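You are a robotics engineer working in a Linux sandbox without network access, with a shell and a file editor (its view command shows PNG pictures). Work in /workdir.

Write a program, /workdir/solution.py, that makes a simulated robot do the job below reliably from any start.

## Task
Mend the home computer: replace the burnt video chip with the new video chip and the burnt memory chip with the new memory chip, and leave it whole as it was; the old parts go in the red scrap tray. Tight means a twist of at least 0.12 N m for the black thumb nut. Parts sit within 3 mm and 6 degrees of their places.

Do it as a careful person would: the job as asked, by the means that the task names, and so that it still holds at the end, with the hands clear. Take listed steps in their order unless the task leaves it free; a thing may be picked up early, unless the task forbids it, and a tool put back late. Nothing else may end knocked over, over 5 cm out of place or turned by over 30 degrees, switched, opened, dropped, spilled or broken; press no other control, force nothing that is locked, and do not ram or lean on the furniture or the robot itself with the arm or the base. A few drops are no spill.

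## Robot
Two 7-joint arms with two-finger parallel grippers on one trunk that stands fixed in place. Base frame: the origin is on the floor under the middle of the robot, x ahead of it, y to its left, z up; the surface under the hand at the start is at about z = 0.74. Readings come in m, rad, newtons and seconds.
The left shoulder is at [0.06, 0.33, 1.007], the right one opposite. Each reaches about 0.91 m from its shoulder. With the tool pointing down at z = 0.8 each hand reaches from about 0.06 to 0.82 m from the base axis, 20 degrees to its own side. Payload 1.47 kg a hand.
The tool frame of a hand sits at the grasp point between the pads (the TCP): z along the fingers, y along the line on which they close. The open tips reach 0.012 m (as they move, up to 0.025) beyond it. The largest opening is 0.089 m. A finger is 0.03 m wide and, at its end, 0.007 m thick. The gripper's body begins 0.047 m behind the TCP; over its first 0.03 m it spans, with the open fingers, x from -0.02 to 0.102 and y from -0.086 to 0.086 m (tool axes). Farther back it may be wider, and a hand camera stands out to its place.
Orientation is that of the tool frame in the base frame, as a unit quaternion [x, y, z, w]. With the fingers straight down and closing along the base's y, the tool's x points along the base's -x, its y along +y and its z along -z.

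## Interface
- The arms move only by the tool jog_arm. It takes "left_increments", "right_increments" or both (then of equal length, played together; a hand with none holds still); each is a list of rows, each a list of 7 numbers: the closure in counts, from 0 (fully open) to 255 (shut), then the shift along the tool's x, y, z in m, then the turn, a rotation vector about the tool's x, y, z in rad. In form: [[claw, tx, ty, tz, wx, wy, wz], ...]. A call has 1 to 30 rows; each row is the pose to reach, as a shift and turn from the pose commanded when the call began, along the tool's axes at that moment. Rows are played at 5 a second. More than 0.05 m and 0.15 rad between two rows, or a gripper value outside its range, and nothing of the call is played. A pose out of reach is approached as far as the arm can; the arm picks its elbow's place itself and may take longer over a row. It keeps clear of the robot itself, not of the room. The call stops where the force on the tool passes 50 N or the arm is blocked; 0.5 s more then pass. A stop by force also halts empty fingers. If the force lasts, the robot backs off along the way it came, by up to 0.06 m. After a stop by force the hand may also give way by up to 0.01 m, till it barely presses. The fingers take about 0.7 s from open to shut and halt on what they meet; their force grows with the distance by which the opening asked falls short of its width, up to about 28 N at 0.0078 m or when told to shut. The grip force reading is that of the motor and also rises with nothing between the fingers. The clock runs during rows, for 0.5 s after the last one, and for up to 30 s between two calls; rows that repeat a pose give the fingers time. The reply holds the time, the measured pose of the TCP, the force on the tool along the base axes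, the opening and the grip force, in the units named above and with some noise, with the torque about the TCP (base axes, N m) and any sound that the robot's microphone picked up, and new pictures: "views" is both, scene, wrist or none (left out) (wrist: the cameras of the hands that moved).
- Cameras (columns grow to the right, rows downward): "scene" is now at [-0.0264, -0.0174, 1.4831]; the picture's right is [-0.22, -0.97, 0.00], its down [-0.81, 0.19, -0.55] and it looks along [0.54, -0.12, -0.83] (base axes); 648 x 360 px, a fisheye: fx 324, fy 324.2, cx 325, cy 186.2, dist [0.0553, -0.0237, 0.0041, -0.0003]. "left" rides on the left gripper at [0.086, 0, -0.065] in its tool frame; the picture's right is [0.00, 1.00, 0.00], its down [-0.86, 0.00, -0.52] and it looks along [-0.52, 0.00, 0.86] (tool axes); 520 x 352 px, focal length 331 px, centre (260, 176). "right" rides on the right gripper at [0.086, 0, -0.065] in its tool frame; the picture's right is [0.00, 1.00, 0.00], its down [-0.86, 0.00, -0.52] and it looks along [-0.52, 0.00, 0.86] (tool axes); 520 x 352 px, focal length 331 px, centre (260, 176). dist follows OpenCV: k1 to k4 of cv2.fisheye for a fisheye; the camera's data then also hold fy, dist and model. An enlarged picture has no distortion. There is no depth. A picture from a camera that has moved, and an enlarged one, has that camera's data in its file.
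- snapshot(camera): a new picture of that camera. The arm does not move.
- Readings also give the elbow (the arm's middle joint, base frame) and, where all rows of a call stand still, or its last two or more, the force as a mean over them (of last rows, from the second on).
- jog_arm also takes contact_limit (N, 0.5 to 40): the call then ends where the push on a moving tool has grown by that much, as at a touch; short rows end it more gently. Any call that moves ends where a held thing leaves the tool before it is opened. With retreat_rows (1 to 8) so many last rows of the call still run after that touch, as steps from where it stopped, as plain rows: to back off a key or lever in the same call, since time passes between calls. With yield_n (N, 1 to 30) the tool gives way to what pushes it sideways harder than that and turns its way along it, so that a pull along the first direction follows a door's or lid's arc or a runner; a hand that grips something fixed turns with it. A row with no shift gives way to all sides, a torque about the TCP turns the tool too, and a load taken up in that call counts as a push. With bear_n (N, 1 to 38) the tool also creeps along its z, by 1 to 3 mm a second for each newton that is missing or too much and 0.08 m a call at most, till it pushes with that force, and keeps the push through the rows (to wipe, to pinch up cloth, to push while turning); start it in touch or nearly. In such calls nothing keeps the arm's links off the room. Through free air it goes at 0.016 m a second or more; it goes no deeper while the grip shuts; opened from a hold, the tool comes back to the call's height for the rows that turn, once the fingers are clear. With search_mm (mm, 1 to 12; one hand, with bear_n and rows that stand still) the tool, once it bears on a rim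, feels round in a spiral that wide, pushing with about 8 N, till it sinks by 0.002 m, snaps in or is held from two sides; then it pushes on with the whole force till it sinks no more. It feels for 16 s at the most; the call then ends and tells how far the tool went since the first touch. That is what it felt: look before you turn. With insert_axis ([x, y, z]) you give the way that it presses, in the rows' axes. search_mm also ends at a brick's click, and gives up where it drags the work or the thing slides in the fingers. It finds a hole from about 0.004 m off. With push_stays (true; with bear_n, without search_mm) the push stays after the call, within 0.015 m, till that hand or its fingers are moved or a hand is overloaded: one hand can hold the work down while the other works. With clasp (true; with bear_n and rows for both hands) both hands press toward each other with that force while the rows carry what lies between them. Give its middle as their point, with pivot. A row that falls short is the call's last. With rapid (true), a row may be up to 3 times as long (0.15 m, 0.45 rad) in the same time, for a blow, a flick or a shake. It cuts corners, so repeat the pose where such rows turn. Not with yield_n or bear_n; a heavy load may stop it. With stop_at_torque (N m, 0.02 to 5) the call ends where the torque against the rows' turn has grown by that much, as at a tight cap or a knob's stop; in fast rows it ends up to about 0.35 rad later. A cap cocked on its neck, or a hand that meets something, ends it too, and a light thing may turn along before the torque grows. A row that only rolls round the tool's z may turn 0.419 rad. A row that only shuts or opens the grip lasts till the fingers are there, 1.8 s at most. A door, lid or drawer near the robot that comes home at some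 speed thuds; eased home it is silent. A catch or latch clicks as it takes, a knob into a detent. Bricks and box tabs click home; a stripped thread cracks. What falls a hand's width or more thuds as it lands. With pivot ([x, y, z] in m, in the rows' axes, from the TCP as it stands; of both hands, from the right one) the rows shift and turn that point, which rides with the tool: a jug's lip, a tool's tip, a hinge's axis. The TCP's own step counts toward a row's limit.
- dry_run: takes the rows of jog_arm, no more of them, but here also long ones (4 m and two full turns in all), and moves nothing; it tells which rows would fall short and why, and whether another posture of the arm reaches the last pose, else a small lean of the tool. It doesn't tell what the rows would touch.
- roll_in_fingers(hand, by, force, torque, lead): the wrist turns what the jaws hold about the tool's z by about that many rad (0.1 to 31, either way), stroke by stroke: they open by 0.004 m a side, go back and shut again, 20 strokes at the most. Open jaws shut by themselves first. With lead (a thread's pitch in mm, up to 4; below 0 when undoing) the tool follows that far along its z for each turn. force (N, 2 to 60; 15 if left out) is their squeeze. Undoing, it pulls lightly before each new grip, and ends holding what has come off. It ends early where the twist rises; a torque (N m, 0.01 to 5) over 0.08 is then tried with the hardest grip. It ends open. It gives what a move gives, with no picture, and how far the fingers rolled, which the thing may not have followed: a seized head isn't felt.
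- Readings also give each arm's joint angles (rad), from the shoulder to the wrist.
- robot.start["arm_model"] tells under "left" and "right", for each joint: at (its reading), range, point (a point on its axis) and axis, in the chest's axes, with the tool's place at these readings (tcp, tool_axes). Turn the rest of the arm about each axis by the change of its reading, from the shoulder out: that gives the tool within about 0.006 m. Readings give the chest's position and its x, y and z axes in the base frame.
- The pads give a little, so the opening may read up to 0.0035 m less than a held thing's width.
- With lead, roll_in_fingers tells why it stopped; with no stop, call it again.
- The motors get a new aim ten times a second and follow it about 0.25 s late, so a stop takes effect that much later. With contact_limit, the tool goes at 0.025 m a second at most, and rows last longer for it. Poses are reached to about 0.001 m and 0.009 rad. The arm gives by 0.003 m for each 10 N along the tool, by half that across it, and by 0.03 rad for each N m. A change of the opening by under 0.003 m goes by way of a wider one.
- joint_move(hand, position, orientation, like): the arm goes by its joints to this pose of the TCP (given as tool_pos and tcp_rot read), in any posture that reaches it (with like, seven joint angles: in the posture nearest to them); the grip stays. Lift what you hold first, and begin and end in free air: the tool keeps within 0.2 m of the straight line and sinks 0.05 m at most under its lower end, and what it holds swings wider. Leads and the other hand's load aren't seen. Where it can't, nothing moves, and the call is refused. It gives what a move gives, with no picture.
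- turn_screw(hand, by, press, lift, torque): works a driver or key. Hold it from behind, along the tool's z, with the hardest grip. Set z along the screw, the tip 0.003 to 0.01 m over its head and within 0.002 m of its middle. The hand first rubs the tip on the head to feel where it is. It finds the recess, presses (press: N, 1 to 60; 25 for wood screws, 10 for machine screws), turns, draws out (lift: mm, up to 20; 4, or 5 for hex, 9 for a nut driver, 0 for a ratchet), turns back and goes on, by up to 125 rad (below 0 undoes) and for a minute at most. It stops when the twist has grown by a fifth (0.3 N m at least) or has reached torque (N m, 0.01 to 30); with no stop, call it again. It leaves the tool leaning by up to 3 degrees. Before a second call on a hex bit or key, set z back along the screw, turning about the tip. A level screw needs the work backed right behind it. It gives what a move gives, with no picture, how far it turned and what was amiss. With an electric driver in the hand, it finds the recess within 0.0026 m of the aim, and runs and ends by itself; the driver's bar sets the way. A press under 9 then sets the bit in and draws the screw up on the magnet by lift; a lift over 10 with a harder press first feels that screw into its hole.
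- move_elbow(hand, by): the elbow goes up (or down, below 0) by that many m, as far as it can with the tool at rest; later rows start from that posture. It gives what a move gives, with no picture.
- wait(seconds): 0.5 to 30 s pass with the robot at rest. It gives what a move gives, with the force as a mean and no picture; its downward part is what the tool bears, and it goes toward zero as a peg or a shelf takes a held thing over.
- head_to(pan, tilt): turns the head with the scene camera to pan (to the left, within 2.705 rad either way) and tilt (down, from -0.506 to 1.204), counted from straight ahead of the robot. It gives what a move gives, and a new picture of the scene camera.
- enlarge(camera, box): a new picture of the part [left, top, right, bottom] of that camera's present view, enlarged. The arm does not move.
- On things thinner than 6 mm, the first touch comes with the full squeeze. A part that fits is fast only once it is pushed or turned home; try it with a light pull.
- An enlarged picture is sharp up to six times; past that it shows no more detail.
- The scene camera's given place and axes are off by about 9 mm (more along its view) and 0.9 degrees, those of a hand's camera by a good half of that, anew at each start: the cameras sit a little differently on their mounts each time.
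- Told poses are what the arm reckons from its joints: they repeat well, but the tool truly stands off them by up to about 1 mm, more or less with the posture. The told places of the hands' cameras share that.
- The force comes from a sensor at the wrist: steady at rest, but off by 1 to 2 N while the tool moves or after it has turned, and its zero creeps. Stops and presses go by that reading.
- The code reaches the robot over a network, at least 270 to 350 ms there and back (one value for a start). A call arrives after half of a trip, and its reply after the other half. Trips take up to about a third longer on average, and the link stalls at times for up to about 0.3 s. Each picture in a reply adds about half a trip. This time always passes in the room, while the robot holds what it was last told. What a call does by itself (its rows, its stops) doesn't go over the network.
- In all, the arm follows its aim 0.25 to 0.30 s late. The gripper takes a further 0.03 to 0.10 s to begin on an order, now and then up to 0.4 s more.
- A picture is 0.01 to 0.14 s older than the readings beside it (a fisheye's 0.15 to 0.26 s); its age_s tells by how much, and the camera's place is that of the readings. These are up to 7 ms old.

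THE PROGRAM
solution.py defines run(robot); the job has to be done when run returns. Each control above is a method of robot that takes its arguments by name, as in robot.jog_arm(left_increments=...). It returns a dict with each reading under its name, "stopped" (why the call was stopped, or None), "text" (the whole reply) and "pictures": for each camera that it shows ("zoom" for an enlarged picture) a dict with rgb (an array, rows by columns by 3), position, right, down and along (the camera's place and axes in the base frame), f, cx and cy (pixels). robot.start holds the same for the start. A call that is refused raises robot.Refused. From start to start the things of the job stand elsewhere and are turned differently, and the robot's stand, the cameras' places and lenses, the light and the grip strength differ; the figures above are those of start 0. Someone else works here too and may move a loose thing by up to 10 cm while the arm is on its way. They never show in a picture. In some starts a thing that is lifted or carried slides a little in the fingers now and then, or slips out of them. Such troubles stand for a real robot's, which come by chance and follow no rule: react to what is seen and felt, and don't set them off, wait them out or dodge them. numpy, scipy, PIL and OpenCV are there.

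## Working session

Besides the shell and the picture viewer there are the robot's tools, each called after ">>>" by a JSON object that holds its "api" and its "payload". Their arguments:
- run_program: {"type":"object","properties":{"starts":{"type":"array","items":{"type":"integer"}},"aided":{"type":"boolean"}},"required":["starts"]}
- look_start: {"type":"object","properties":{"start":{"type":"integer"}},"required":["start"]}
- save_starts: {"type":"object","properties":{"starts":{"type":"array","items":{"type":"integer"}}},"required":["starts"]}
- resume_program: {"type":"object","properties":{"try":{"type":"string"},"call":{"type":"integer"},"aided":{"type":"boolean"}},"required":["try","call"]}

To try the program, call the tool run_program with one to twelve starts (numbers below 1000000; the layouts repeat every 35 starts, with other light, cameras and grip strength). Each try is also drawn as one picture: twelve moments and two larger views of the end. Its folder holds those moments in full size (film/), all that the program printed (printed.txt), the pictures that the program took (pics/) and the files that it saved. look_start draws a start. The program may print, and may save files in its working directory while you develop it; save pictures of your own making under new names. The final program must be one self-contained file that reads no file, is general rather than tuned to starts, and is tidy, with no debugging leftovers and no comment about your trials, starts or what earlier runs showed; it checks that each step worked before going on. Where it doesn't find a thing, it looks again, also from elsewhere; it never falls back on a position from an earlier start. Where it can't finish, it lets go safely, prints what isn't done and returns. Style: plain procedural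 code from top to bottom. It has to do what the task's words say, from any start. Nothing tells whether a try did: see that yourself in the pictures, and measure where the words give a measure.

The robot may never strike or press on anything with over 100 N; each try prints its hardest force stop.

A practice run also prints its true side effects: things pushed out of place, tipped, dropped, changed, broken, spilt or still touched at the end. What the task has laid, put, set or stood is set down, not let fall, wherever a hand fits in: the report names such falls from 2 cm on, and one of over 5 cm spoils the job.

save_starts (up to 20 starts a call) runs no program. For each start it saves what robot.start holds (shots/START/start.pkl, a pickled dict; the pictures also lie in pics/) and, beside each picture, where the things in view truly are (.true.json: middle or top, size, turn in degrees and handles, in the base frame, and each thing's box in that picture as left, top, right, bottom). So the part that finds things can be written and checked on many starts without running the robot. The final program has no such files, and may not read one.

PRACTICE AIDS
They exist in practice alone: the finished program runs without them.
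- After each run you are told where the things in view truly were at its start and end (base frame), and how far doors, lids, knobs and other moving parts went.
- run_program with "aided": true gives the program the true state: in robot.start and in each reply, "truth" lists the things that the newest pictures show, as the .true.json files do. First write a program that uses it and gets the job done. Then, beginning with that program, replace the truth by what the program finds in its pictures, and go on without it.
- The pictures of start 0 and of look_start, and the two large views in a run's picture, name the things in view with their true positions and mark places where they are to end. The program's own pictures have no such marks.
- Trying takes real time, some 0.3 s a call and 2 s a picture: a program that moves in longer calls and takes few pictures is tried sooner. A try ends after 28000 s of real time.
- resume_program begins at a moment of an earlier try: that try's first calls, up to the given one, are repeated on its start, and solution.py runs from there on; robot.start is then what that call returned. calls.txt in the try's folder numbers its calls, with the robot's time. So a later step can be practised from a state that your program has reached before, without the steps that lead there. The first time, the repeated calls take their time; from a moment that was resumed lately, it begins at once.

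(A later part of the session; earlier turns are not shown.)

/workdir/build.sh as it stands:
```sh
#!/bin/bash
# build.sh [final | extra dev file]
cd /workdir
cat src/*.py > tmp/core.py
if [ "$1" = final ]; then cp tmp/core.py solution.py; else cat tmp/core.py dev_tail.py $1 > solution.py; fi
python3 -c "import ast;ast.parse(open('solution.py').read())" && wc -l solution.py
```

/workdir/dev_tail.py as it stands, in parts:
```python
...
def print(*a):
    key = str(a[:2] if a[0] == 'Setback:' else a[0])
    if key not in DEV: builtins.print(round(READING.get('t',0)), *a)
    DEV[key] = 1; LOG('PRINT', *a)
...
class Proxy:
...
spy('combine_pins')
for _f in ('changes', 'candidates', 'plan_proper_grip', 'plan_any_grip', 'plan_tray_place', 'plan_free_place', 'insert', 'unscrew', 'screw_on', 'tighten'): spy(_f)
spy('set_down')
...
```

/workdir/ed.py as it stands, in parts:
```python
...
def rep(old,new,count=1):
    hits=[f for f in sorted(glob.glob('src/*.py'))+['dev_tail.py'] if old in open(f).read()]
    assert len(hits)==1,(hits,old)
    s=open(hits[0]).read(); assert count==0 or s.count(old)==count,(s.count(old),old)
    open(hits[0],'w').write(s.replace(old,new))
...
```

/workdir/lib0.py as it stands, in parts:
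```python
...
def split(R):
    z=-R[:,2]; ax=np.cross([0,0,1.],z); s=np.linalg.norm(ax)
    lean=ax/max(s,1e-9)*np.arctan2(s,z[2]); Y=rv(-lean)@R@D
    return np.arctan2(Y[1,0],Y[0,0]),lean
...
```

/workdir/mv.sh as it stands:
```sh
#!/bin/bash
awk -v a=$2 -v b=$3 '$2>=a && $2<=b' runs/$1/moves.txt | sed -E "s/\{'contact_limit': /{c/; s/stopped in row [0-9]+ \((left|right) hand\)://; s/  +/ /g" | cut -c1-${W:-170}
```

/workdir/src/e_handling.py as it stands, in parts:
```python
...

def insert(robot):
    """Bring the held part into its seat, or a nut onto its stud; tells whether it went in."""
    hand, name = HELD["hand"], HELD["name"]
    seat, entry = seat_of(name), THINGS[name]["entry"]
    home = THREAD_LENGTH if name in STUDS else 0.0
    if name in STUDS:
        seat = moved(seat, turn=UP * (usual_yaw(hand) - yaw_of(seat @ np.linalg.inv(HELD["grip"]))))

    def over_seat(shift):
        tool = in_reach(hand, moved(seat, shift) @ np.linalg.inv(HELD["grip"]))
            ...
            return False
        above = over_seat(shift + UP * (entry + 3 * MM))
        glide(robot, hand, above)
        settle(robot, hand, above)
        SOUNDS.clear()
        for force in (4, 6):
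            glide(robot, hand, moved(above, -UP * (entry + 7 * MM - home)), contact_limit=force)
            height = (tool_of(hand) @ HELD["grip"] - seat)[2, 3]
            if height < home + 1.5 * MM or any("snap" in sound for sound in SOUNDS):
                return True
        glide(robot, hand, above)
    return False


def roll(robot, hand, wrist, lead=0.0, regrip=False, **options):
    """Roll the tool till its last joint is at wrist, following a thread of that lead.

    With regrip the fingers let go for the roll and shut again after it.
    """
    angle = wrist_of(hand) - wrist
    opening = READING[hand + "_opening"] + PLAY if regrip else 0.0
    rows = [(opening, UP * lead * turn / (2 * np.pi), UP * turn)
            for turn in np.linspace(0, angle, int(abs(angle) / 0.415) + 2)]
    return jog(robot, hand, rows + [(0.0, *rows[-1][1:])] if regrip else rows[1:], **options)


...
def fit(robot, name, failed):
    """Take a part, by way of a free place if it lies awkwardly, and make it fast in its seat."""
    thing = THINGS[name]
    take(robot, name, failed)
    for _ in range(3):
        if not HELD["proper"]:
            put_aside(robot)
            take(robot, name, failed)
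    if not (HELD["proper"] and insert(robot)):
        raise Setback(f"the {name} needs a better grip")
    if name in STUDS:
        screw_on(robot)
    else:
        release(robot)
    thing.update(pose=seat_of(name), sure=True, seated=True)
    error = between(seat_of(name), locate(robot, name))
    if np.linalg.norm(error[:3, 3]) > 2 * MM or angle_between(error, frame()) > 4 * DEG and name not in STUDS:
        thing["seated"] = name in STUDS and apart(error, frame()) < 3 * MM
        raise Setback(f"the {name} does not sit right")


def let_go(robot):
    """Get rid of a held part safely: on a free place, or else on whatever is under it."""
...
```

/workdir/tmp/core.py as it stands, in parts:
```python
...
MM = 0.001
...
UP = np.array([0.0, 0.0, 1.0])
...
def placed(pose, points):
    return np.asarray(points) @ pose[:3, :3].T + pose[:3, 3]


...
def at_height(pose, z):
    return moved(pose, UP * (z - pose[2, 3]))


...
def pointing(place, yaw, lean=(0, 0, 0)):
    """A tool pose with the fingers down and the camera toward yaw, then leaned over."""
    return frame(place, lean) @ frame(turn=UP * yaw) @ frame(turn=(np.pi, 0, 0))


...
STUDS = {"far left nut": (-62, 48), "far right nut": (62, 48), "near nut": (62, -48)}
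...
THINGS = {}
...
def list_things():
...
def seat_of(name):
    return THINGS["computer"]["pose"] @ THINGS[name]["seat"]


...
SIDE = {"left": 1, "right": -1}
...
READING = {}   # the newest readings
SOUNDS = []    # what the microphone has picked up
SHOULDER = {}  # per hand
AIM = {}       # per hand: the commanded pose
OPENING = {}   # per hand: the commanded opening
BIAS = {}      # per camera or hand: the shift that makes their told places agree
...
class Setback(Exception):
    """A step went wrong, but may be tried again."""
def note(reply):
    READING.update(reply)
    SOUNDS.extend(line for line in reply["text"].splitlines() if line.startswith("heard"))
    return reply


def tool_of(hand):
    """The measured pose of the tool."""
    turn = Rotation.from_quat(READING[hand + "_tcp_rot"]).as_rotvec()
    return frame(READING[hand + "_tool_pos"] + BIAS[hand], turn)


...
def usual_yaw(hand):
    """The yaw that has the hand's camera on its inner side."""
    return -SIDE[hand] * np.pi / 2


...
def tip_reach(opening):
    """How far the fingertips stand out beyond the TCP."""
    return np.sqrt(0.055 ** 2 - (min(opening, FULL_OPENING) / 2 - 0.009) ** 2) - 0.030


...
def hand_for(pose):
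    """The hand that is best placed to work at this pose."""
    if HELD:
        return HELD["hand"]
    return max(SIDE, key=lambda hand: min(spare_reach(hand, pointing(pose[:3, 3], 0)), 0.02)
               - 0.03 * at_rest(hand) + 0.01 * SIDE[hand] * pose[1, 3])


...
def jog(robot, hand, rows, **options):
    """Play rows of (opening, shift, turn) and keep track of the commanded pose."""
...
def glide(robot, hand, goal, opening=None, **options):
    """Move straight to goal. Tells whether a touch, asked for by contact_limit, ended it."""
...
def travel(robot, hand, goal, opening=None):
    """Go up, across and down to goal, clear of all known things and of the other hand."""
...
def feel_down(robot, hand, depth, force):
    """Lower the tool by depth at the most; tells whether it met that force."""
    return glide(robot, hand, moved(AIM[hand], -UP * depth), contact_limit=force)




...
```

```bash
cd /workdir && for a in "114 497 504" "116 590 598" "120 478 485" "135 262 273" "132 243 250"; do set -- $a; echo == $1; awk -v a=$2 -v b=$3 '$1>=a && $1<=b' runs/023_start$1/moves.txt | sed -E "s/\{'contact_limit': /{c/; s/stopped in row [0-9]+ \((left|right) hand\)://; s/ j [-0-9. ]+/ /; s/  +/ /g" | cut -c1-190; done
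```

```text
== 114
497 1043.2 l 1 255 (579.9 -26.5 789.8 y-90.1 t-0.8) F [-0.4, 0.5, -0.1] Mz -0.01 op 0.016 27.8 
498 1044.3 l 1 255 (579.7 -25.8 789.1 y-90.2 t-1.4) F [-0.5, 0.3, -0.3] Mz 0.01 op 0.016 28.0 
499 1045.4 l 1 255 (579.9 -25.8 790.8 y-90.2 t-0.8) F [-0.2, 0.7, -0.4] Mz 0.0 op 0.016 28.0 
500 1046.5 l 1 255 (579.4 -26.8 788.9 y-90.2 t-0.8) F [-0.5, 0.3, -0.3] Mz 0.0 op 0.016 27.7 
501 1048.0 l 1 255 {c4} (579.5 -26.0 782.8 y-90.2 t-0.9) F [0.3, 0.5, 0.9] Mz 0.0 op 0.016 27.9 TOUCH
502 1049.2 l 1 175 (579.2 -26.5 782.7 y-90.2 t-0.9) F [0.1, -0.3, -0.1] Mz 0.0 op 0.028 0.0 
503 1050.4 l 1 175 (579.6 -26.9 812.6 y-90.2 t-0.8) F [-0.1, 0.1, 0.0] Mz -0.01 op 0.028 0.0 
504 1051.5 l 1 175 (578.9 -26.4 820.1 y-90.2 t-0.8) F [0.0, 0.3, 0.2] Mz -0.01 op 0.028 0.0 
== 116
590 1212.1 l 12 255 (631.2 125.6 834.5 y-90.0 t-2.4) F [0.3, -0.2, -0.1] Mz 0.0 op 0.016 28.1 
591 1213.4 l 2 255 (632.7 125.2 797.1 y-89.8 t-2.4) F [0.0, -0.3, -0.3] Mz 0.0 op 0.016 28.8 
594 1216.3 l 1 255 (631.1 124.3 788.5 y-89.8 t-1.7) F [0.0, -0.4, -0.4] Mz 0.01 op 0.016 28.0 
595 1217.8 l 1 255 {c4} (630.8 125.0 780.6 y-89.8 t-1.7) F [-0.1, 0.3, 0.3] Mz 0.0 op 0.016 27.5 TOUCH
596 1219.1 l 1 175 (630.8 124.9 780.8 y-89.8 t-1.7) F [0.0, 0.4, 0.3] Mz 0.0 op 0.0279 0.0 
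597 1220.3 l 1 175 (631.2 124.8 810.7 y-89.8 t-1.7) F [0.1, -0.1, 0.5] Mz 0.0 op 0.0279 0.0 
598 1221.3 l 1 175 (631.7 124.9 820.0 y-89.8 t-1.7) F [-0.1, 0.0, 0.1] Mz -0.01 op 0.0279 0.0 
== 120
478 922.5 l 1 255 (631.6 73.0 790.7 y90.2 t-0.7) F [0.0, -0.2, 0.2] Mz 0.01 op 0.0152 27.6 
479 923.6 l 1 255 (630.5 74.1 790.8 y90.1 t-0.4) F [0.1, -0.1, 0.1] Mz 0.01 op 0.0152 28.2 
480 924.6 l 1 255 (631.8 74.6 791.2 y90.2 t-0.9) F [-0.3, -0.2, 0.1] Mz 0.01 op 0.0152 27.6 
481 925.7 l 1 255 (630.4 73.2 791.2 y90.2 t-0.7) F [0.2, -0.1, 0.1] Mz 0.01 op 0.0152 27.9 
482 927.3 l 1 255 {c4} (630.0 73.0 783.8 y90.0 t-0.6) F [-0.5, 0.0, 1.2] Mz -0.02 op 0.0152 28.1 TOUCH
483 929.0 l 1 177 (630.0 73.1 783.7 y90.0 t-0.6) F [-0.2, 0.1, 0.0] Mz 0.0 op 0.0272 0.0 
484 930.2 l 1 177 (630.1 73.3 813.1 y90.0 t-0.6) F [0.0, 0.0, 0.3] Mz 0.0 op 0.0272 0.1 
485 931.4 l 1 177 (630.2 72.8 819.9 y90.0 t-0.7) F [-0.1, 0.0, 0.0] Mz 0.0 op 0.0272 0.0 
== 135
262 555.9 l 1 255 (651.3 70.1 790.9 y-90.2 t-0.5) F [-0.3, 0.2, -0.2] Mz 0.0 op 0.0152 28.6 
263 557.2 l 1 255 {c4} (650.8 69.8 788.5 y-90.2 t-0.5) F [0.4, 0.0, 0.5] Mz 0.0 op 0.0152 28.0 TOUCH
264 558.6 l 1 255 {c6} (650.9 69.8 788.5 y-90.2 t-0.5) F [-0.1, -0.2, 0.5] Mz 0.0 op 0.0152 27.7 TOUCH
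265 559.8 l 1 255 (650.9 70.0 790.1 y-90.2 t-0.5) F [-0.2, 0.0, -0.1] Mz 0.01 op 0.0152 27.8 
266 560.9 l 1 255 (651.0 72.0 790.3 y-90.2 t-0.5) F [0.0, 0.0, -0.1] Mz 0.0 op 0.0152 28.2 
267 561.9 l 1 255 (650.2 72.2 791.6 y-90.2 t-0.2) F [-0.3, 0.3, 0.0] Mz 0.0 op 0.0152 27.8 
268 563.0 l 1 255 (650.9 71.2 790.1 y-89.6 t-0.5) F [0.0, 0.0, -0.3] Mz -0.01 op 0.0152 27.9 
269 564.1 l 1 255 (650.8 72.3 791.1 y-90.1 t-0.5) F [-0.1, 0.1, -0.2] Mz 0.0 op 0.0152 28.3 
270 565.8 l 1 255 {c4} (651.2 72.1 783.8 y-90.1 t-0.5) F [0.0, 0.1, 0.9] Mz 0.02 op 0.0152 28.0 TOUCH
271 567.1 l 1 177 (651.1 72.1 783.6 y-90.1 t-0.5) F [0.1, 0.2, 0.0] Mz 0.01 op 0.0272 0.1 
272 568.2 l 1 177 (649.8 72.5 812.3 y-90.1 t-0.5) F [-0.3, 0.0, 0.0] Mz 0.0 op 0.0272 0.0 
273 569.3 l 1 177 (650.2 72.1 819.3 y-90.1 t-0.5) F [0.1, 0.0, 0.0] Mz 0.0 op 0.0272 0.1 
== 132
243 540.4 l 1 255 (600.6 22.9 790.2 y90.2 t-3.2) F [0.0, 0.3, -0.3] Mz -0.02 op 0.016 28.0 
244 541.5 l 1 255 (600.7 23.4 790.3 y89.7 t-3.5) F [-0.2, 0.2, -0.3] Mz -0.01 op 0.016 27.5 
245 542.5 l 1 255 (599.5 23.0 789.1 y90.1 t-3.0) F [-0.1, 0.3, -0.2] Mz -0.02 op 0.016 27.3 
246 543.8 l 1 255 (600.3 22.6 789.7 y90.2 t-3.7) F [0.0, 0.6, -0.2] Mz -0.01 op 0.016 28.1 
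247 545.2 l 1 255 {c4} (599.9 22.7 781.5 y90.2 t-3.4) F [1.9, -0.2, -5.2] Mz -0.03 op 0.016 28.2 heard: snap | TOUCH
248 546.5 l 1 175 (600.8 23.0 784.9 y90.2 t-3.8) F [-0.1, -0.2, 0.1] Mz 0.0 op 0.0281 0.1 heard: pop
249 547.6 l 1 175 (599.7 23.0 813.7 y90.1 t-3.6) F [-0.1, -0.4, 0.1] Mz 0.01 op 0.0281 0.1 
250 548.7 l 1 175 (600.2 23.0 824.0 y90.1 t-3.6) F [-0.1, -0.2, 0.1] Mz 0.0 op 0.0281 0.2 
```

```bash
cd /workdir && cat > x_torque.py <<'E'

def run(robot):
    robot = Proxy(robot)
    note(robot.start); list_things(); h = 'left'
    for c in (*SIDE, 'scene'): BIAS[c] = np.zeros(3)
    AIM[h] = tool_of(h); OPENING[h] = 0.0; SHOULDER[h] = np.array([0.06, 0.33, 1.007])
    def show(tag, r):
        builtins.print(tag, r['t'], r[h + '_tool_pos'], r[h + '_force'], r[h + '_opening'], ' | '.join(l for l in r['text'].split('\n') if not l.startswith(('left_', 'right_', 'chest', 'head p', 't:', 'left joints')))[:100])
    still = [(0.0, (0, 0, 0), (0, 0, 0))]
    show('start', robot.start); t0 = tool_of(h)
    show('open', jog(robot, h, [(0.028, (0, 0, 0), (0, 0, 0))]))
    glide(robot, h, at_height(t0, 0.791)); show('up', READING)
    show('shut', jog(robot, h, still))
    for f, n in ((2, 5), (3, 5), (4, 5), (5, 5), (7, 5), (10, 5), (15, 5)):
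        show('bear %d %d' % (f, n), jog(robot, h, still * n, bear_n=f)); AIM[h] = tool_of(h)
    glide(robot, h, at_height(t0, 0.797)); show('up', READING)
    AIM[h] = tool_of(h)
    show('open', jog(robot, h, [(0.028, (0, 0, 0), (0, 0, 0))]))
    glide(robot, h, at_height(t0, 0.782)); show('down', READING)
    show('shut', jog(robot, h, still))
    for k in range(8): show('up', jog(robot, h, [(0.0, -UP * 0.0008, (0, 0, 0))]))
E
./build.sh x_torque.py
```

```text
1872 solution.py
```

>>> {"api": "resume_program", "payload": {"try": "023_start135", "call": 270}}

```text
start 135: the program ran to its end; ended at 600 s after 22 calls; force stops 0; side effects: pc video is still touched; picture: runs/029_start135/film.png
truly, at the start (base frame, m): tin shield middle [0.615, 0.068, 0.777], turned -90.0 degrees; new video chip middle [0.573, 0.237, 0.745], turned -82.0 degrees; new memory chip middle [0.637, 0.278, 0.745], turned -158.0 degrees; sound chip middle [0.577, -0.046, 0.758], turned -90.0 degrees; system chip middle [0.613, -0.046, 0.758], turned -90.0 degrees; black thumb nut middle [0.663, 0.13, 0.791], turned -90.0 degrees; black thumb nut middle [0.663, 0.006, 0.791], turned -90.0 degrees; black thumb nut middle [0.567, 0.006, 0.791], turned -90.0 degrees; scrap top [0.79, -0.035, 0.744], turned -90.0 degrees; control panel middle [0.64, -0.235, 0.753], turned 0.0 degrees; panel rest middle [0.64, -0.235, 0.746], turned 0.0 degrees; yellow cloth middle [0.613, 0.605, 0.76], its own corners [[0.509, 0.648, 0.75], [0.552, 0.566, 0.741], [0.666, 0.516, 0.741], [0.635, 0.672, 0.742]], 23% lying open; chip pad middle [0.79, 0.105, 0.744], turned -90.0 degrees
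truly, at the end (base frame, m): tin shield middle [0.404, -0.095, 0.764], turned -90.0 degrees; new video chip middle [0.651, 0.072, 0.764], turned -90.0 degrees; processor chip middle [0.616, 0.072, 0.758], turned -90.0 degrees; heat sink middle [0.457, 0.131, 0.749], turned -90.0 degrees; clock board middle [0.58, 0.074, 0.769], turned -90.0 degrees; chip pad middle [0.79, 0.105, 0.744], turned -90.0 degrees; red scrap tray middle [0.79, -0.035, 0.751], turned -90.0 degrees; arcade stick case middle [0.615, -0.48, 0.771], turned -90.0 degrees; thumb nut middle [0.775, -0.59, 0.748], turned 90.0 degrees; control panel middle [0.64, -0.235, 0.753], turned 0.0 degrees; panel rest middle [0.64, -0.235, 0.746], turned 0.0 degrees; thumb nut middle [0.775, -0.535, 0.748], turned 90.0 degrees; home computer leaflet middle [0.96, -0.048, 0.873], turned -87.0 degrees; encoder board middle [0.775, -0.455, 0.745], turned -90.0 degrees; ball top middle [0.835, -0.58, 0.756], turned 90.0 degrees; lever unit middle [0.775, -0.355, 0.781], turned -90.0 degrees
start 565.8 [0.651, 0.0721, 0.7843] [0.0, 0.1, 0.9] 0.0152 stopped in row 1 (left hand): the force on the tool changed by as much as was asked; the commanded p
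open 567.1 [0.6509, 0.0721, 0.784] [0.1, -0.1, -0.1] 0.028 
up 568.2 [0.6507, 0.0722, 0.7903] [-0.1, 0.0, 0.1] 0.028 
shut 569.7 [0.6508, 0.0722, 0.7903] [0.1, 0.0, 0.0] 0.0 
bear 2 5 571.6 [0.6509, 0.0723, 0.7864] [-0.3, 0.0, 1.2] 0.0 heard: snap
bear 3 5 573.5 [0.651, 0.0723, 0.7864] [-0.8, 0.3, 2.5] 0.0 
bear 4 5 575.5 [0.6511, 0.0724, 0.7864] [-1.1, 0.3, 3.8] 0.0 
bear 5 5 577.4 [0.6511, 0.0724, 0.7864] [-0.2, 0.5, 4.8] 0.0 
bear 7 5 579.3 [0.6512, 0.0724, 0.7863] [-0.8, 0.8, 6.4] 0.0 
bear 10 5 581.1 [0.6513, 0.0724, 0.7863] [-2.5, 1.3, 9.4] 0.0 
bear 15 5 583.0 [0.6514, 0.0723, 0.7863] [-6.2, 2.5, 15.7] 0.0 
up 584.9 [0.6502, 0.0715, 0.7879] [0.0, 0.1, 0.1] 0.0 
open 587.0 [0.6504, 0.0726, 0.7869] [0.1, 0.1, 0.2] 0.028 
down 588.3 [0.6512, 0.0725, 0.7813] [0.2, 0.1, 0.1] 0.028 
shut 589.6 [0.6512, 0.0727, 0.7811] [0.4, 0.3, 0.1] 0.016 
up 591.5 [0.6512, 0.0727, 0.7811] [1.6, -0.4, -2.2] 0.016 
up 593.4 [0.6514, 0.0726, 0.7825] [-0.1, 0.5, 0.3] 0.016 heard: pop
up 594.5 [0.6512, 0.0726, 0.7837] [-0.3, 0.3, 0.0] 0.016 
up 595.5 [0.6513, 0.0727, 0.7844] [-0.2, 0.1, -0.2] 0.016 
up 596.6 [0.6514, 0.0727, 0.7843] [-0.2, 0.2, -0.2] 0.016 
up 597.7 [0.6512, 0.0726, 0.7854] [-0.4, 0.3, 0.1] 0.016 
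up 598.8 [0.6512, 0.0728, 0.7865] [-0.1, 0.3, 0.0] 0.016 
up 599.9 [0.6514, 0.0727, 0.7873] [-0.2, 0.3, 0.1] 0.016
```

```bash
cd /workdir && for d in runs/023*; do echo $d $(grep -o 'heard: [a-z, ]*' $d/moves.txt | sed 's/heard: //' | tr -d ' ' | tr '\n' ' '); done; grep -n "def locate" -A45 src/d_finding.py
```

```text
runs/023_start104 pop pop snap snap pop pop snap snap
runs/023_start114 pop pop snap snap pop pop snap
runs/023_start116 pop pop snap snap pop pop snap
runs/023_start120 pop pop snap snap pop pop snap
runs/023_start123 pop pop snap snap pop pop snap snap
runs/023_start125 pop pop snap snap pop pop snap snap
runs/023_start127 pop pop snap snap pop pop snap snap
runs/023_start131 pop pop snap snap pop pop snap snap
runs/023_start132 pop pop snap pop snap,snap pop pop snap snap
runs/023_start133 pop pop snap snap pop pop snap snap
runs/023_start135 pop pop snap,snap pop pop snap snap
runs/023_start136 pop pop snap snap pop pop snap snap
233:def locate(robot, name):
234-    """Measure where a thing is now, searching for it if it isn't where it was."""
235-    thing = THINGS[name]
236-    for count, guess in enumerate(guesses(robot, name)):
237-        pose = examine(robot, name, guess, thing["sure"] and not count)
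238-        if pose is None and name.endswith("chip"):
239-            pose = examine_pins(robot, name, guess)
240-        if pose is not None:
241-            thing.update(pose=pose, sure=True)
242-            return pose
243-    thing["sure"] = False
244-    raise Setback(f"the {name} is nowhere to be seen")
245-
246-
247-def feel_height(robot, hand, computer):
248-    """Touch the shield's top to learn at what height this hand truly is."""
249-    spot = placed(computer, np.array([-48 * SIDE[hand], 0, SHIELD_TOP + 30]) * MM)
250-    travel(robot, hand, pointing(spot + UP * tip_reach(0), usual_yaw(hand)), 0.0)
251-    for _ in range(3):
252-        touched = feel_down(robot, hand, 0.04, 4)
253-        tips = placed(tool_of(hand), np.vstack(finger_blocks(0)))[:, 2].min()
254-        error = BENCH_Z + SHIELD_TOP * MM - tips
255-        if touched and abs(error) < 8 * MM:
256-            BIAS[hand][2] += error
257-            AIM[hand] = moved(AIM[hand], UP * error)
258-            return
259-    raise Setback(f"the {hand} hand did not feel the shield")
260-
261-
262-def calibrate(robot, hand):
263-    """Find how the hand's camera sits on its mount from views of the shut computer.
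264-
265-    Gives the computer's pose as this hand reckons it.
266-    """
267-    shapes, computer = shut_computer_shapes(), THINGS["computer"]["pose"]
268-    views, poses = [], []
269-    for x, y, height, turn in ((0, 0, 130, 0), (-35, -35, 100, -30), (30, 35, 100, 0), (-20, 30, 120, 75),
270-                               (-20, -10, 110, 150), (-30, 10, 140, 120), (0, -20, 140, 40), (-10, 20, 150, -15)):
271-        place = computer[:3, 3] + np.array([x, y * SIDE[hand], height]) * MM
272-        travel(robot, hand, pointing(place, usual_yaw(hand) + SIDE[hand] * turn * DEG), FULL_OPENING)
273-        view = look(robot, hand)
274-        by_slots = sight(view, shifted(shield_shapes(), 0, 0, 12), [computer], 0.05, 15 * DEG)
275-        pose = sight(view, shapes, [by_slots, computer], 0.05, 15 * DEG)
276-        if support(view, shapes, pose) < 0.75:
277-            continue
278-        if not views:
```

```bash
cd /workdir && cat ed.py && cat > tmp/e1.py <<'E'
from ed import *
f='src/e_handling.py'
rep(f,'''def insert(robot):
''','''def snapped():
    """Whether a part was heard to snap into its seat, and not to pop out again."""
    heard = " ".join(SOUNDS)
    return heard.count("snap") > heard.count("pop")


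def insert(robot):
''')
rep(f,'''or any("snap" in sound for sound in SOUNDS):''','''or snapped():''')
rep(f,'''def roll(robot, hand, wrist''','''def press_home(robot, name):
    """Push a part that lies loose in its seat with the shut fingers till it snaps in."""
    above = placed(seat_of(name), UP * (THINGS[name]["top"] + tip_reach(0) + 6 * MM))
    hand = hand_for(seat_of(name))
    for force in (5, 10):
        travel(robot, hand, pointing(above, usual_yaw(hand)), 0.0)
        feel_down(robot, hand, 0.014, force)
        if snapped():
            return
    THINGS[name]["seated"] = False
    raise Setback(f"the {name} does not snap in")


def roll(robot, hand, wrist''')
rep(f,'''        raise Setback(f"the {name} does not sit right")
''','''        raise Setback(f"the {name} does not sit right")
    if name not in (*STUDS, "shield") and not snapped():
        press_home(robot, name)
''')
E
PYTHONPATH=. python3 tmp/e1.py; sed -i "s/'screw_on', 'tighten'): spy/'screw_on', 'tighten', 'press_home'): spy/" dev_tail.py; ./build.sh; cat src/c_vision.py
```

```text
import glob,re
def rep(old,new,count=1):
    hits=[f for f in sorted(glob.glob('src/*.py'))+['dev_tail.py'] if old in open(f).read()]
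    assert len(hits)==1,(hits,old)
    s=open(hits[0]).read(); assert count==0 or s.count(old)==count,(s.count(old),old)
    open(hits[0],'w').write(s.replace(old,new))
def fn(name,new):
    """replace a whole top-level function"""
    for f in sorted(glob.glob('src/*.py')):
        s=open(f).read(); m=re.search(r'^def %s\(.*?(?=^\S|\Z)'%name,s,re.S|re.M) if False else re.search(r'^def %s\([^\n]*\n(?:[ \t][^\n]*\n|\n)*'%name,s,re.M)
        if m:
            open(f,'w').write(s[:m.start()]+(new.strip('\n')+'\n\n\n' if new.strip() else '')+s[m.end():]); return
    raise KeyError(name)
1851 solution.py


# ---------------------------------------------------------------- seeing

LENS = {}        # per camera: its shift, its turn and its focal error
FIRST_VIEW = {}  # per hand: the picture of the start
LENS_DOUBT = (0.005, 0.005, 0.005, 0.01, 0.01, 0.01, 0.01)
# How far a pose may be off: along and about the thing's own axes.
FREE = (0.01, 0.01, 0.01, 0.3, 0.3, 0.1)
FLAT = (0.01, 0.01, 1e-5, 1e-5, 1e-5, 0.1)
GRIPPED = (0.0005, 0.0003, 0.003, 0.003, 0.03, 0.003)
SLID_DOWN = (1e-5, 0.0003, 0.003, 0.003, 0.003, 0.003)
TONE_MIX = np.array([[0.33, 0.34, 0.33], [0.9, -0.9, 0.0], [0.35, 0.35, -0.7]], np.float32).T
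RIM_WEIGHT = 0.1
BEYOND_DOUBT = 0.83  # the quality of a fit that ends a search


def view_from(picture, camera):
    """A picture made ready for measuring; a hand's picture knows where its fingers are."""
    told = np.eye(4)
    told[:3] = np.column_stack([picture[key] for key in ("right", "down", "along", "position")])
    view = {"camera": camera, "told": moved(told, BIAS[camera]), "f": picture["f"],
            "centre": np.array([picture["cx"], picture["cy"]]) - 0.5,
            "rgb": cv2.GaussianBlur(picture["rgb"].astype(np.float32), (0, 0), 0.7),
            "clear": np.ones(picture["rgb"].shape[:2], np.uint8)}
    if camera in SIDE:
        view["tool"] = tool_of(camera)
        view["told"][:3, 3] = placed(view["tool"], CAMERA_MOUNT)
        for block in finger_blocks(READING[camera + "_opening"]):
            hull = cv2.convexHull(project(view, placed(view["tool"], block)).astype(np.int32))
            cv2.fillConvexPoly(view["clear"], hull, 0)
    return view


def eye_of(view, lens=None):
    """The camera's pose, corrected by lens: its shift, its turn and its focal error."""
    lens = LENS[view["camera"]] if lens is None else lens
    return view["told"] @ frame(lens[:3], lens[3:6])


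def project(view, points, lens=None):
    lens = LENS[view["camera"]] if lens is None else lens
    eye = eye_of(view, lens)
    local = (points - eye[:3, 3]) @ eye[:3, :3]
    depth = np.maximum(local[..., 2:], 0.005)
    return view["centre"] + view["f"] * (1 + lens[6]) * local[..., :2] / depth


def sample(image, pixels, smooth=True):
    """The image's values at an array (rows by columns by 2) of pixels; 0 outside it."""
    return cv2.remap(image, pixels.astype(np.float32), None,
                     cv2.INTER_LINEAR if smooth else cv2.INTER_NEAREST)


def pixels_per_metre(view, pose):
    return view["f"] / np.linalg.norm(pose[:3, 3] - view["told"][:3, 3])


def far_to_near(view, shapes, pose):
    """The shapes in the order in which they cover one another.

    Seen from the side or from below, a thing is known by the outline of its solid bodies.
    """
    eye = between(pose, eye_of(view))[:3, 3] - UP * shapes[-1][0][:, 2].max()
    if eye[2] < 0.3 * np.linalg.norm(eye):
        shapes = [(points, colour, tint or ANY_TINT if np.ptp(points[:, 2]) else tint)
                  for points, colour, tint in shapes if colour]
    return shapes if eye[2] > 0 else shapes[::-1]


def paint(outlines, size):
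    """An image holding, per pixel, the number (from 1) of the topmost outline."""
    image = np.zeros(size, np.uint8)
    for number, corners in enumerate(outlines, 1):
        hull = cv2.convexHull(np.round(np.clip(corners, -9000, 9000) * 16).astype(np.int32))
        cv2.fillConvexPoly(image, hull, number, shift=4)
    return image


def tones(rgb):
    """Brightness and two colour differences, on a scale on which light and shade only add."""
    return np.log(np.asarray(rgb, np.float32) + 25) @ TONE_MIX


def map_points(reach, cell):
    """The points of a square map, counted from its middle."""
    steps = np.arange(-round(reach / cell), round(reach / cell) + 1) * cell
    return np.dstack([*np.meshgrid(steps, steps), np.zeros((len(steps),) * 2)])


def from_above(view, plane, reach, cell):
    """The picture redrawn as a map of the x-y plane of a frame, and where it is valid."""
    pixels = project(view, placed(plane, map_points(reach, cell)))
    blur = max(0.4 * cell * pixels_per_metre(view, plane), 0.3)
    ground = sample(cv2.GaussianBlur(view["rgb"], (0, 0), blur), pixels)
    inner = cv2.erode(view["clear"], np.ones((3, 3)), borderValue=0)
    valid = sample(inner, pixels, smooth=False) > 0
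    ground[~valid] = np.median(ground[valid], axis=0) if valid.any() else BACKGROUND
    return tones(ground), valid


def cast(view, points, plane):
    """Where the points appear on the map of that plane."""
    inward = np.linalg.inv(plane)
    eye = placed(inward, eye_of(view)[:3, 3])
    rays = placed(inward, points) - eye
    return eye[:2] - rays[:, :2] * eye[2] / rays[:, 2:]


def template(view, shapes, pose, middle, cell):
    """How the thing would look on the map round middle, and how much each tone there counts.

    Of the rim round the thing only the brightness counts, for it may lie on any colour.
    """
    shapes = far_to_near(view, shapes, pose)
    outlines = [cast(view, placed(pose, points), frame(middle)) / cell for points, _, _ in shapes]
    half = np.minimum(np.abs(np.vstack(outlines)).max(axis=0).astype(int) + 3, 150)
    size = 2 * half + 1
    numbers = paint([3 * (corners + half) + 1 for corners in outlines], 3 * size[::-1])
    colours = np.array([(*(colour or BACKGROUND), colour is not None)
                        for colour in [None] + [shape[1] for shape in shapes]], np.float32)
    image = cv2.resize(colours[numbers], tuple(size), interpolation=cv2.INTER_AREA)
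    cover = image[..., 3] ** 2
    rim = RIM_WEIGHT * cv2.dilate(cover, np.ones((5, 5)))
    return tones(cv2.GaussianBlur(image[..., :3], (0, 0), 0.6)), np.dstack([np.maximum(cover, rim), cover, cover])


def correlation(ground, image, weights):
    """How well a weighted template agrees with every place of a map, from -1 to 1."""
    area = weights[..., 0].sum()
    image[..., 0] -= (weights * image)[..., 0].sum() / area
    fit = sum(cv2.filter2D(ground[..., c], -1, (weights * image)[..., c]) for c in range(3))
    energy = (cv2.filter2D(ground[..., 0] ** 2, -1, weights[..., 0])
              - cv2.filter2D(ground[..., 0], -1, weights[..., 0]) ** 2 / area
              + cv2.filter2D((ground[..., 1:] ** 2).sum(axis=2), -1, weights[..., 1]))
    return 2 * fit / (energy + (weights * image ** 2).sum())


def match(view, shapes, pose, reach, turns, fineness=1, count=1):
    """The best level shifts (within reach) and turns of pose, as (score, pose), best first."""
    span, middle = span_of(shapes), middle_of(shapes, pose)
    cell = min(span / 24, 2 * MM) / fineness
    ground, _ = from_above(view, frame(middle), reach + 0.7 * span, cell)
    poses = [swung(pose, middle, turn) for turn in turns]
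    scores = np.array([correlation(ground, *template(view, shapes, p, middle, cell)) for p in poses])
    shifts = map_points(reach + 0.7 * span, cell)
    best = np.where(abs(shifts).max(axis=2) <= reach, scores.max(axis=0), -1)
    found = []
    while len(found) < count and best.max() > -1:
        row, column = np.unravel_index(best.argmax(), best.shape)
        shift = shifts[row, column]
        found.append((best[row, column], moved(poses[scores[:, row, column].argmax()], shift)))
        best[np.linalg.norm(shifts - shift, axis=2) < 0.4 * span] = -1
    return found


def spot(view, shapes, pose, reach, sweep, count):
    """Match coarsely, then finely round each of the best places; sweep is the widest turn."""
    turns = np.arange(-sweep, min(sweep + DEG, np.pi - DEG), (15 if span_of(shapes) < 0.17 else 5) * DEG)
    fine = np.unique(np.arange(-3, 4) * min(sweep, 2.5 * DEG))
    return [match(view, shapes, rough, 4 * MM, fine, 2)[0]
            for _, rough in match(view, shapes, pose, reach, turns, 1, count)]


def trace(view, shapes, pose, reach):
    """Look for the thing's visible edges within reach of where pose puts them.

    Gives points of the thing, their outward directions in the picture, the pixels at
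    which an edge was found and how strong it was.
    """
    shapes = far_to_near(view, shapes, pose)
    outlines = [project(view, placed(pose, points)) for points, _, _ in shapes]
    numbers = paint(outlines, view["clear"].shape)
    rows = [np.zeros((1, 9))]
    for number, ((points, _, tint), corners) in enumerate(zip(shapes, outlines), 1):
        ring = cv2.convexHull(corners.astype(np.float32), returnPoints=False)[:, 0]
        if tint is None or len(ring) < 3:
            continue
        ring = np.append(ring, ring[0])
        sides = np.diff(corners[ring], axis=0)
        lengths = np.linalg.norm(sides, axis=1) + 1e-9
        ends = np.append(0, np.cumsum(lengths))
        along = np.arange(1.0, ends[-1], max(2.5, ends[-1] / 150))
        side = np.searchsorted(ends, along) - 1
        spots = np.column_stack([np.interp(along, ends, points[ring, c]) for c in range(3)])
        outward = sides[side, ::-1] * [1, -1] / lengths[side, None]
        rows.append(np.column_stack([spots, outward, np.tile([*tint, number], (len(along), 1))]))
    rows = np.vstack(rows)
    pixels = project(view, placed(pose, rows[:, :3]))
    around = pixels[:, None] + rows[:, None, 3:5] * np.array([-2, 0, 2])[:, None]
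    seen = ((sample(numbers, around, smooth=False).max(axis=1) <= rows[:, 8]) & (rows[:, 8] > 0)
            & sample(cv2.erode(view["clear"], np.ones((5, 5)), borderValue=0), around, False).all(axis=1))
    steps = np.arange(-1, 1.01, 0.05) * max(reach * pixels_per_metre(view, pose), 2.5)
    line = pixels[:, None] + rows[:, None, 3:5] * steps[:, None]
    line = np.clip(line, 1, np.array(numbers.shape[::-1]) - 2)
    nudge = 0.75 * rows[:, None, 3:5]
    drop = sample(view["rgb"], line - nudge) - sample(view["rgb"], line + nudge)
    drop = np.where(rows[:, 5:8].any(axis=1)[:, None], np.maximum((drop * rows[:, None, 5:8]).sum(axis=2), 0),
                    np.linalg.norm(drop @ TONE_MIX, axis=2))
    peak = (drop * (1 - 0.5 * (steps / steps[-1]) ** 2)).argmax(axis=1)
    strength = drop[np.arange(len(drop)), peak]
    near = np.maximum(drop - 0.5 * strength[:, None], 0) * (abs(steps - steps[peak, None]) < 2.5)
    offset = (near @ steps) / (near.sum(axis=1) + 1e-9)
    edges = pixels + rows[:, 3:5] * offset[:, None]
    return {"view": view, "points": rows[seen, :3], "outward": rows[seen, 3:5],
            "edges": edges[seen], "strength": strength[seen]}


def misfit(marks, pose, lens=None):
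    """How many pixels each traced edge lies off the thing at pose."""
    pixels = project(marks["view"], placed(pose, marks["points"]), lens)
    return ((pixels - marks["edges"]) * marks["outward"]).sum(axis=1)


def solve(traces, pose, prior, doubt, camera=None, slack=1.0):
    """The pose that fits the traced edges, given how far it may be from the prior.

    doubt holds that for the shifts along and turns about the thing's own axes. With a
    camera, its lens correction is fitted as well. slack is the pixel scale of outliers.
    """
    change = between(prior, pose)
    values, scale = np.append(change[:3, 3], turn_of(change)), np.array(doubt)
    if camera:
        values, scale = np.append(values, LENS[camera]), np.append(scale, LENS_DOUBT)

    def errors(v):
        trial = prior @ frame(v[:3], v[3:6])
        return np.concatenate([misfit(marks, trial, v[6:] if camera else None) for marks in traces])

    trust = np.concatenate([np.clip((marks["strength"] - 2) / 10, 0, 1)
                            * min(1, 100 / (len(marks["strength"]) + 1)) for marks in traces])
    for _ in range(4):
        now = errors(values)
        slope = np.column_stack([errors(values + 1e-4 * step) - now for step in np.diag(scale)]) * 1e4
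        weighted = slope.T * trust / (1 + (now / slack) ** 2)
        step = np.linalg.solve(weighted @ slope + np.eye(len(scale)), weighted @ now + values / scale)
        values = values - step * scale
    if camera:
        LENS[camera] = values[6:]
    return prior @ frame(values[:3], values[3:6])


def refine(views, shapes, prior, doubt, camera=None, reaches=(3, 2, 1.5, 1, 0.7)):
    """Draw a nearly right pose onto the edges in the views."""
    pose = prior
    for reach in reaches:
        traces = [trace(view, shapes, pose, reach * MM) for view in views]
        slack = max(0.6, 0.3 * reach * MM * pixels_per_metre(views[0], pose))
        pose = solve(traces, pose, prior, doubt, camera, slack)
    return pose


def support(view, shapes, pose):
    """The share of the thing's edges that the picture bears out."""
    marks = trace(view, shapes, pose, 1.2 * MM)
    close = abs(misfit(marks, pose)) < max(1.0, 0.4 * MM * pixels_per_metre(view, pose))
    return (close & (marks["strength"] > 5)).sum() / max(len(close), 15)


def likeness(view, shapes, pose):
    """How well the thing's colours at pose agree with the picture, from -1 to 1.

    Brightness is taken relative to its neighbourhood, so that glare and shadows matter little.
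    """
    middle = middle_of(shapes, pose)
    cell = max(span_of(shapes) / 150, 0.7 * MM)
    drawn, weights = template(view, shapes, pose, middle, cell)
    half = np.array(drawn.shape[:2]) // 2
    window = tuple(slice(half.max() - side, half.max() + side + 1) for side in half)
    shown, valid = (layer[window] for layer in from_above(view, frame(middle), half.max() * cell, cell))
    weights = weights * valid[..., None]
    for image in (drawn, shown):
        level = cv2.blur(weights[..., 0] * image[..., 0], (31, 31))
        image[..., 0] -= level / (cv2.blur(weights[..., 0], (31, 31)) + 1e-6)
    power = (weights * drawn ** 2).sum() * (weights * shown ** 2).sum()
    return (weights * drawn * shown).sum() / np.sqrt(power + 1e-6)


def quality(view, shapes, pose):
    """How surely the picture shows the thing at pose, from 0 to 1; glare may spoil its colours."""
    return np.cbrt(support(view, shapes, pose) ** 2 * max(likeness(view, shapes, pose), 0.4))


def sight(view, shapes, guesses, reach, sweep):
    """The thing's pose in one view, within reach of a guess and turned by sweep at the most.

    The guesses are tried for as long as nothing fits well. Slots and fins repeat and
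    two ends may look alike, so those near misses of the best fit are tried too.
    """
    def judged(pose):
        pose = refine([view], shapes, pose, FREE)
        return quality(view, shapes, pose), pose

    score, best = judged(guesses[0])
    for guess in guesses:
        for _, pose in spot(view, shapes, guess, reach, sweep, 2) if score < BEYOND_DOUBT else ():
            score, best = max((score, best), judged(pose), key=first)
    misses = [frame(np.array(shift) * MM) for shift in ((-7, 0, 0), (7, 0, 0), (0, -5, 0), (0, 5, 0))]
    misses.append(frame(turn=UP * np.pi))
    while True:
        rival, pose = max((judged(best @ miss) for miss in misses[:4 + (sweep > 30 * DEG)]), key=first)
        if rival < score + 0.02:
            return best
        score, best = rival, pose


def combine(views, shapes, poses, prior, doubt, camera=None):
    """One pose that fits several views, each of which has shown the thing at its own pose."""
    traces = [trace(view, shapes, pose, 1.5 * MM) for view, pose in zip(views, poses)]
    pose = solve(traces, prior, prior, doubt, camera, slack=20)
    return refine(views, shapes, pose, doubt, camera, (2, 1.5, 1, 0.7, 0.7))


# ---------------------------------------------------------------- seeing a chip that hides its label
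# An overturned chip is known by the even beat of its two rows of pins and by the black
# body between them.

PIN_CELL = 2.54 * MM / 5


def pin_maps(view, plane, reach):
    """Maps of the evidence for pins in a row along the plane's x, and for a black body."""
    ground, valid = from_above(view, plane, reach, PIN_CELL)
    light, hue = ground[..., 0], ground[..., 1:]
    ripple = light - cv2.blur(light, (5, 1))
    phase = np.arange(len(ground), dtype=np.float32) * 2 * np.pi / 5
    power, *waves = (cv2.blur(ripple * other, (20, 1)) for other in (ripple, np.cos(phase), np.sin(phase)))
    beat = 2 * (waves[0] ** 2 + waves[1] ** 2) / (power + 0.02 ** 2)
    black = valid * np.exp(-25 * (hue ** 2).sum(axis=2) - 16 * np.maximum(light - 4.4, 0) ** 2)
    return beat - 0.3, 0.4 * (black - beat - 0.65)


def match_pins(views, shapes, poses, reach):
    """(score, pose): the best of these poses, which share their long axis, shifted within reach."""
    half = corners_of(shapes)[:, 0].max() / MM
    plane = (frame(middle_of(shapes, poses[0]), UP * yaw_of(poses[0]))
             @ frame(turn=(0, -np.arcsin(poses[0][2, 0]), 0)))
    size = (np.array([half + 8, 13]) * MM / PIN_CELL).astype(int)
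    shifts = map_points(reach + size[0] * PIN_CELL, PIN_CELL)
    scores = np.array([np.where(abs(shifts).max(axis=2) > reach, -np.inf, 0)] * len(poses))
    for view in views:
        layers = pin_maps(view, plane, reach + size[0] * PIN_CELL)
        for score, pose in zip(scores, poses):
            near = np.sign(between(pose, eye_of(view))[1, 3])
            solids = [box(0.6 - half, half - 0.6, 7 * side, 7.9 * side, 0, 6.5) for side in (-near, near)]
            solids.insert(1, box(-half, half, -7, 7, 4, 9))
            outlines = [cast(view, placed(pose, solid), plane) / PIN_CELL + size for solid in solids]
            numbers = paint([3 * corners + 1 for corners in outlines], 6 * size[::-1] + 3)
            for layer, mask in zip(layers, (numbers % 2, numbers == 2)):
                score += cv2.filter2D(layer, -1, cv2.blur(np.float32(mask), (3, 3))[1::3, 1::3])
    best, row, column = np.unravel_index(scores.argmax(), scores.shape)
    return scores.max() / (40 * half * len(views)), moved(poses[best], plane[:3, :3] @ shifts[row, column])


def overturned(shapes, middle, yaw):
    return [frame(middle, UP * yaw) @ frame(turn=(roll, 0, 0)) @ frame(-middle_of(shapes, frame()))
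            for roll in np.arange(90, 271, 30) * DEG]


def spot_pins(view, shapes, middle, reach):
    """For each direction, the (score, pose) of the best overturned chip within reach of middle."""
    return [match_pins([view], shapes, overturned(shapes, middle, yaw), reach)
            for yaw in np.arange(0, 180, 6) * DEG]


def combine_pins(views, shapes, pose):
    """(score, pose): the fit to all views of an overturned chip that the first one shows at pose."""
    middle = middle_of(shapes, pose)
    ray = middle - eye_of(views[0])[:3, 3]
    ray /= np.linalg.norm(ray)
    best = max((match_pins(views, shapes, overturned(shapes, middle + ray * depth, yaw_of(pose)), 4 * MM)
                for depth in np.arange(-30, 31, 2) * MM), key=first)
    ways = [(ray * MM, 0 * ray), (0 * ray, 1.5 * DEG * ray), (0 * ray, 8 * DEG * pose[:3, 0]),
            (0 * ray, 3 * DEG * np.cross(ray, pose[:3, 0]))]
    for step, (shift, turn) in itertools.product((2, -2) * 3 + (1, -1) * 3 + (0.5, -0.5) * 2, ways):
        middle = middle_of(shapes, best[1])
        trial = frame(middle + step * shift, step * turn) @ frame(-middle) @ best[1]
        best = max(best, match_pins(views, shapes, [trial], 2 * MM), key=first)
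    return best

Traceback (most recent call last):
  File "/workdir/tmp/e1.py", line 3, in <module>
    rep(f,'''def insert(robot):
    ~~~^^^^^^^^^^^^^^^^^^^^^^^^
  File "/workdir/ed.py", line 4, in rep
    assert len(hits)==1,(hits,old)
           ^^^^^^^^^^^^
AssertionError: ([], 'src/e_handling.py')
```

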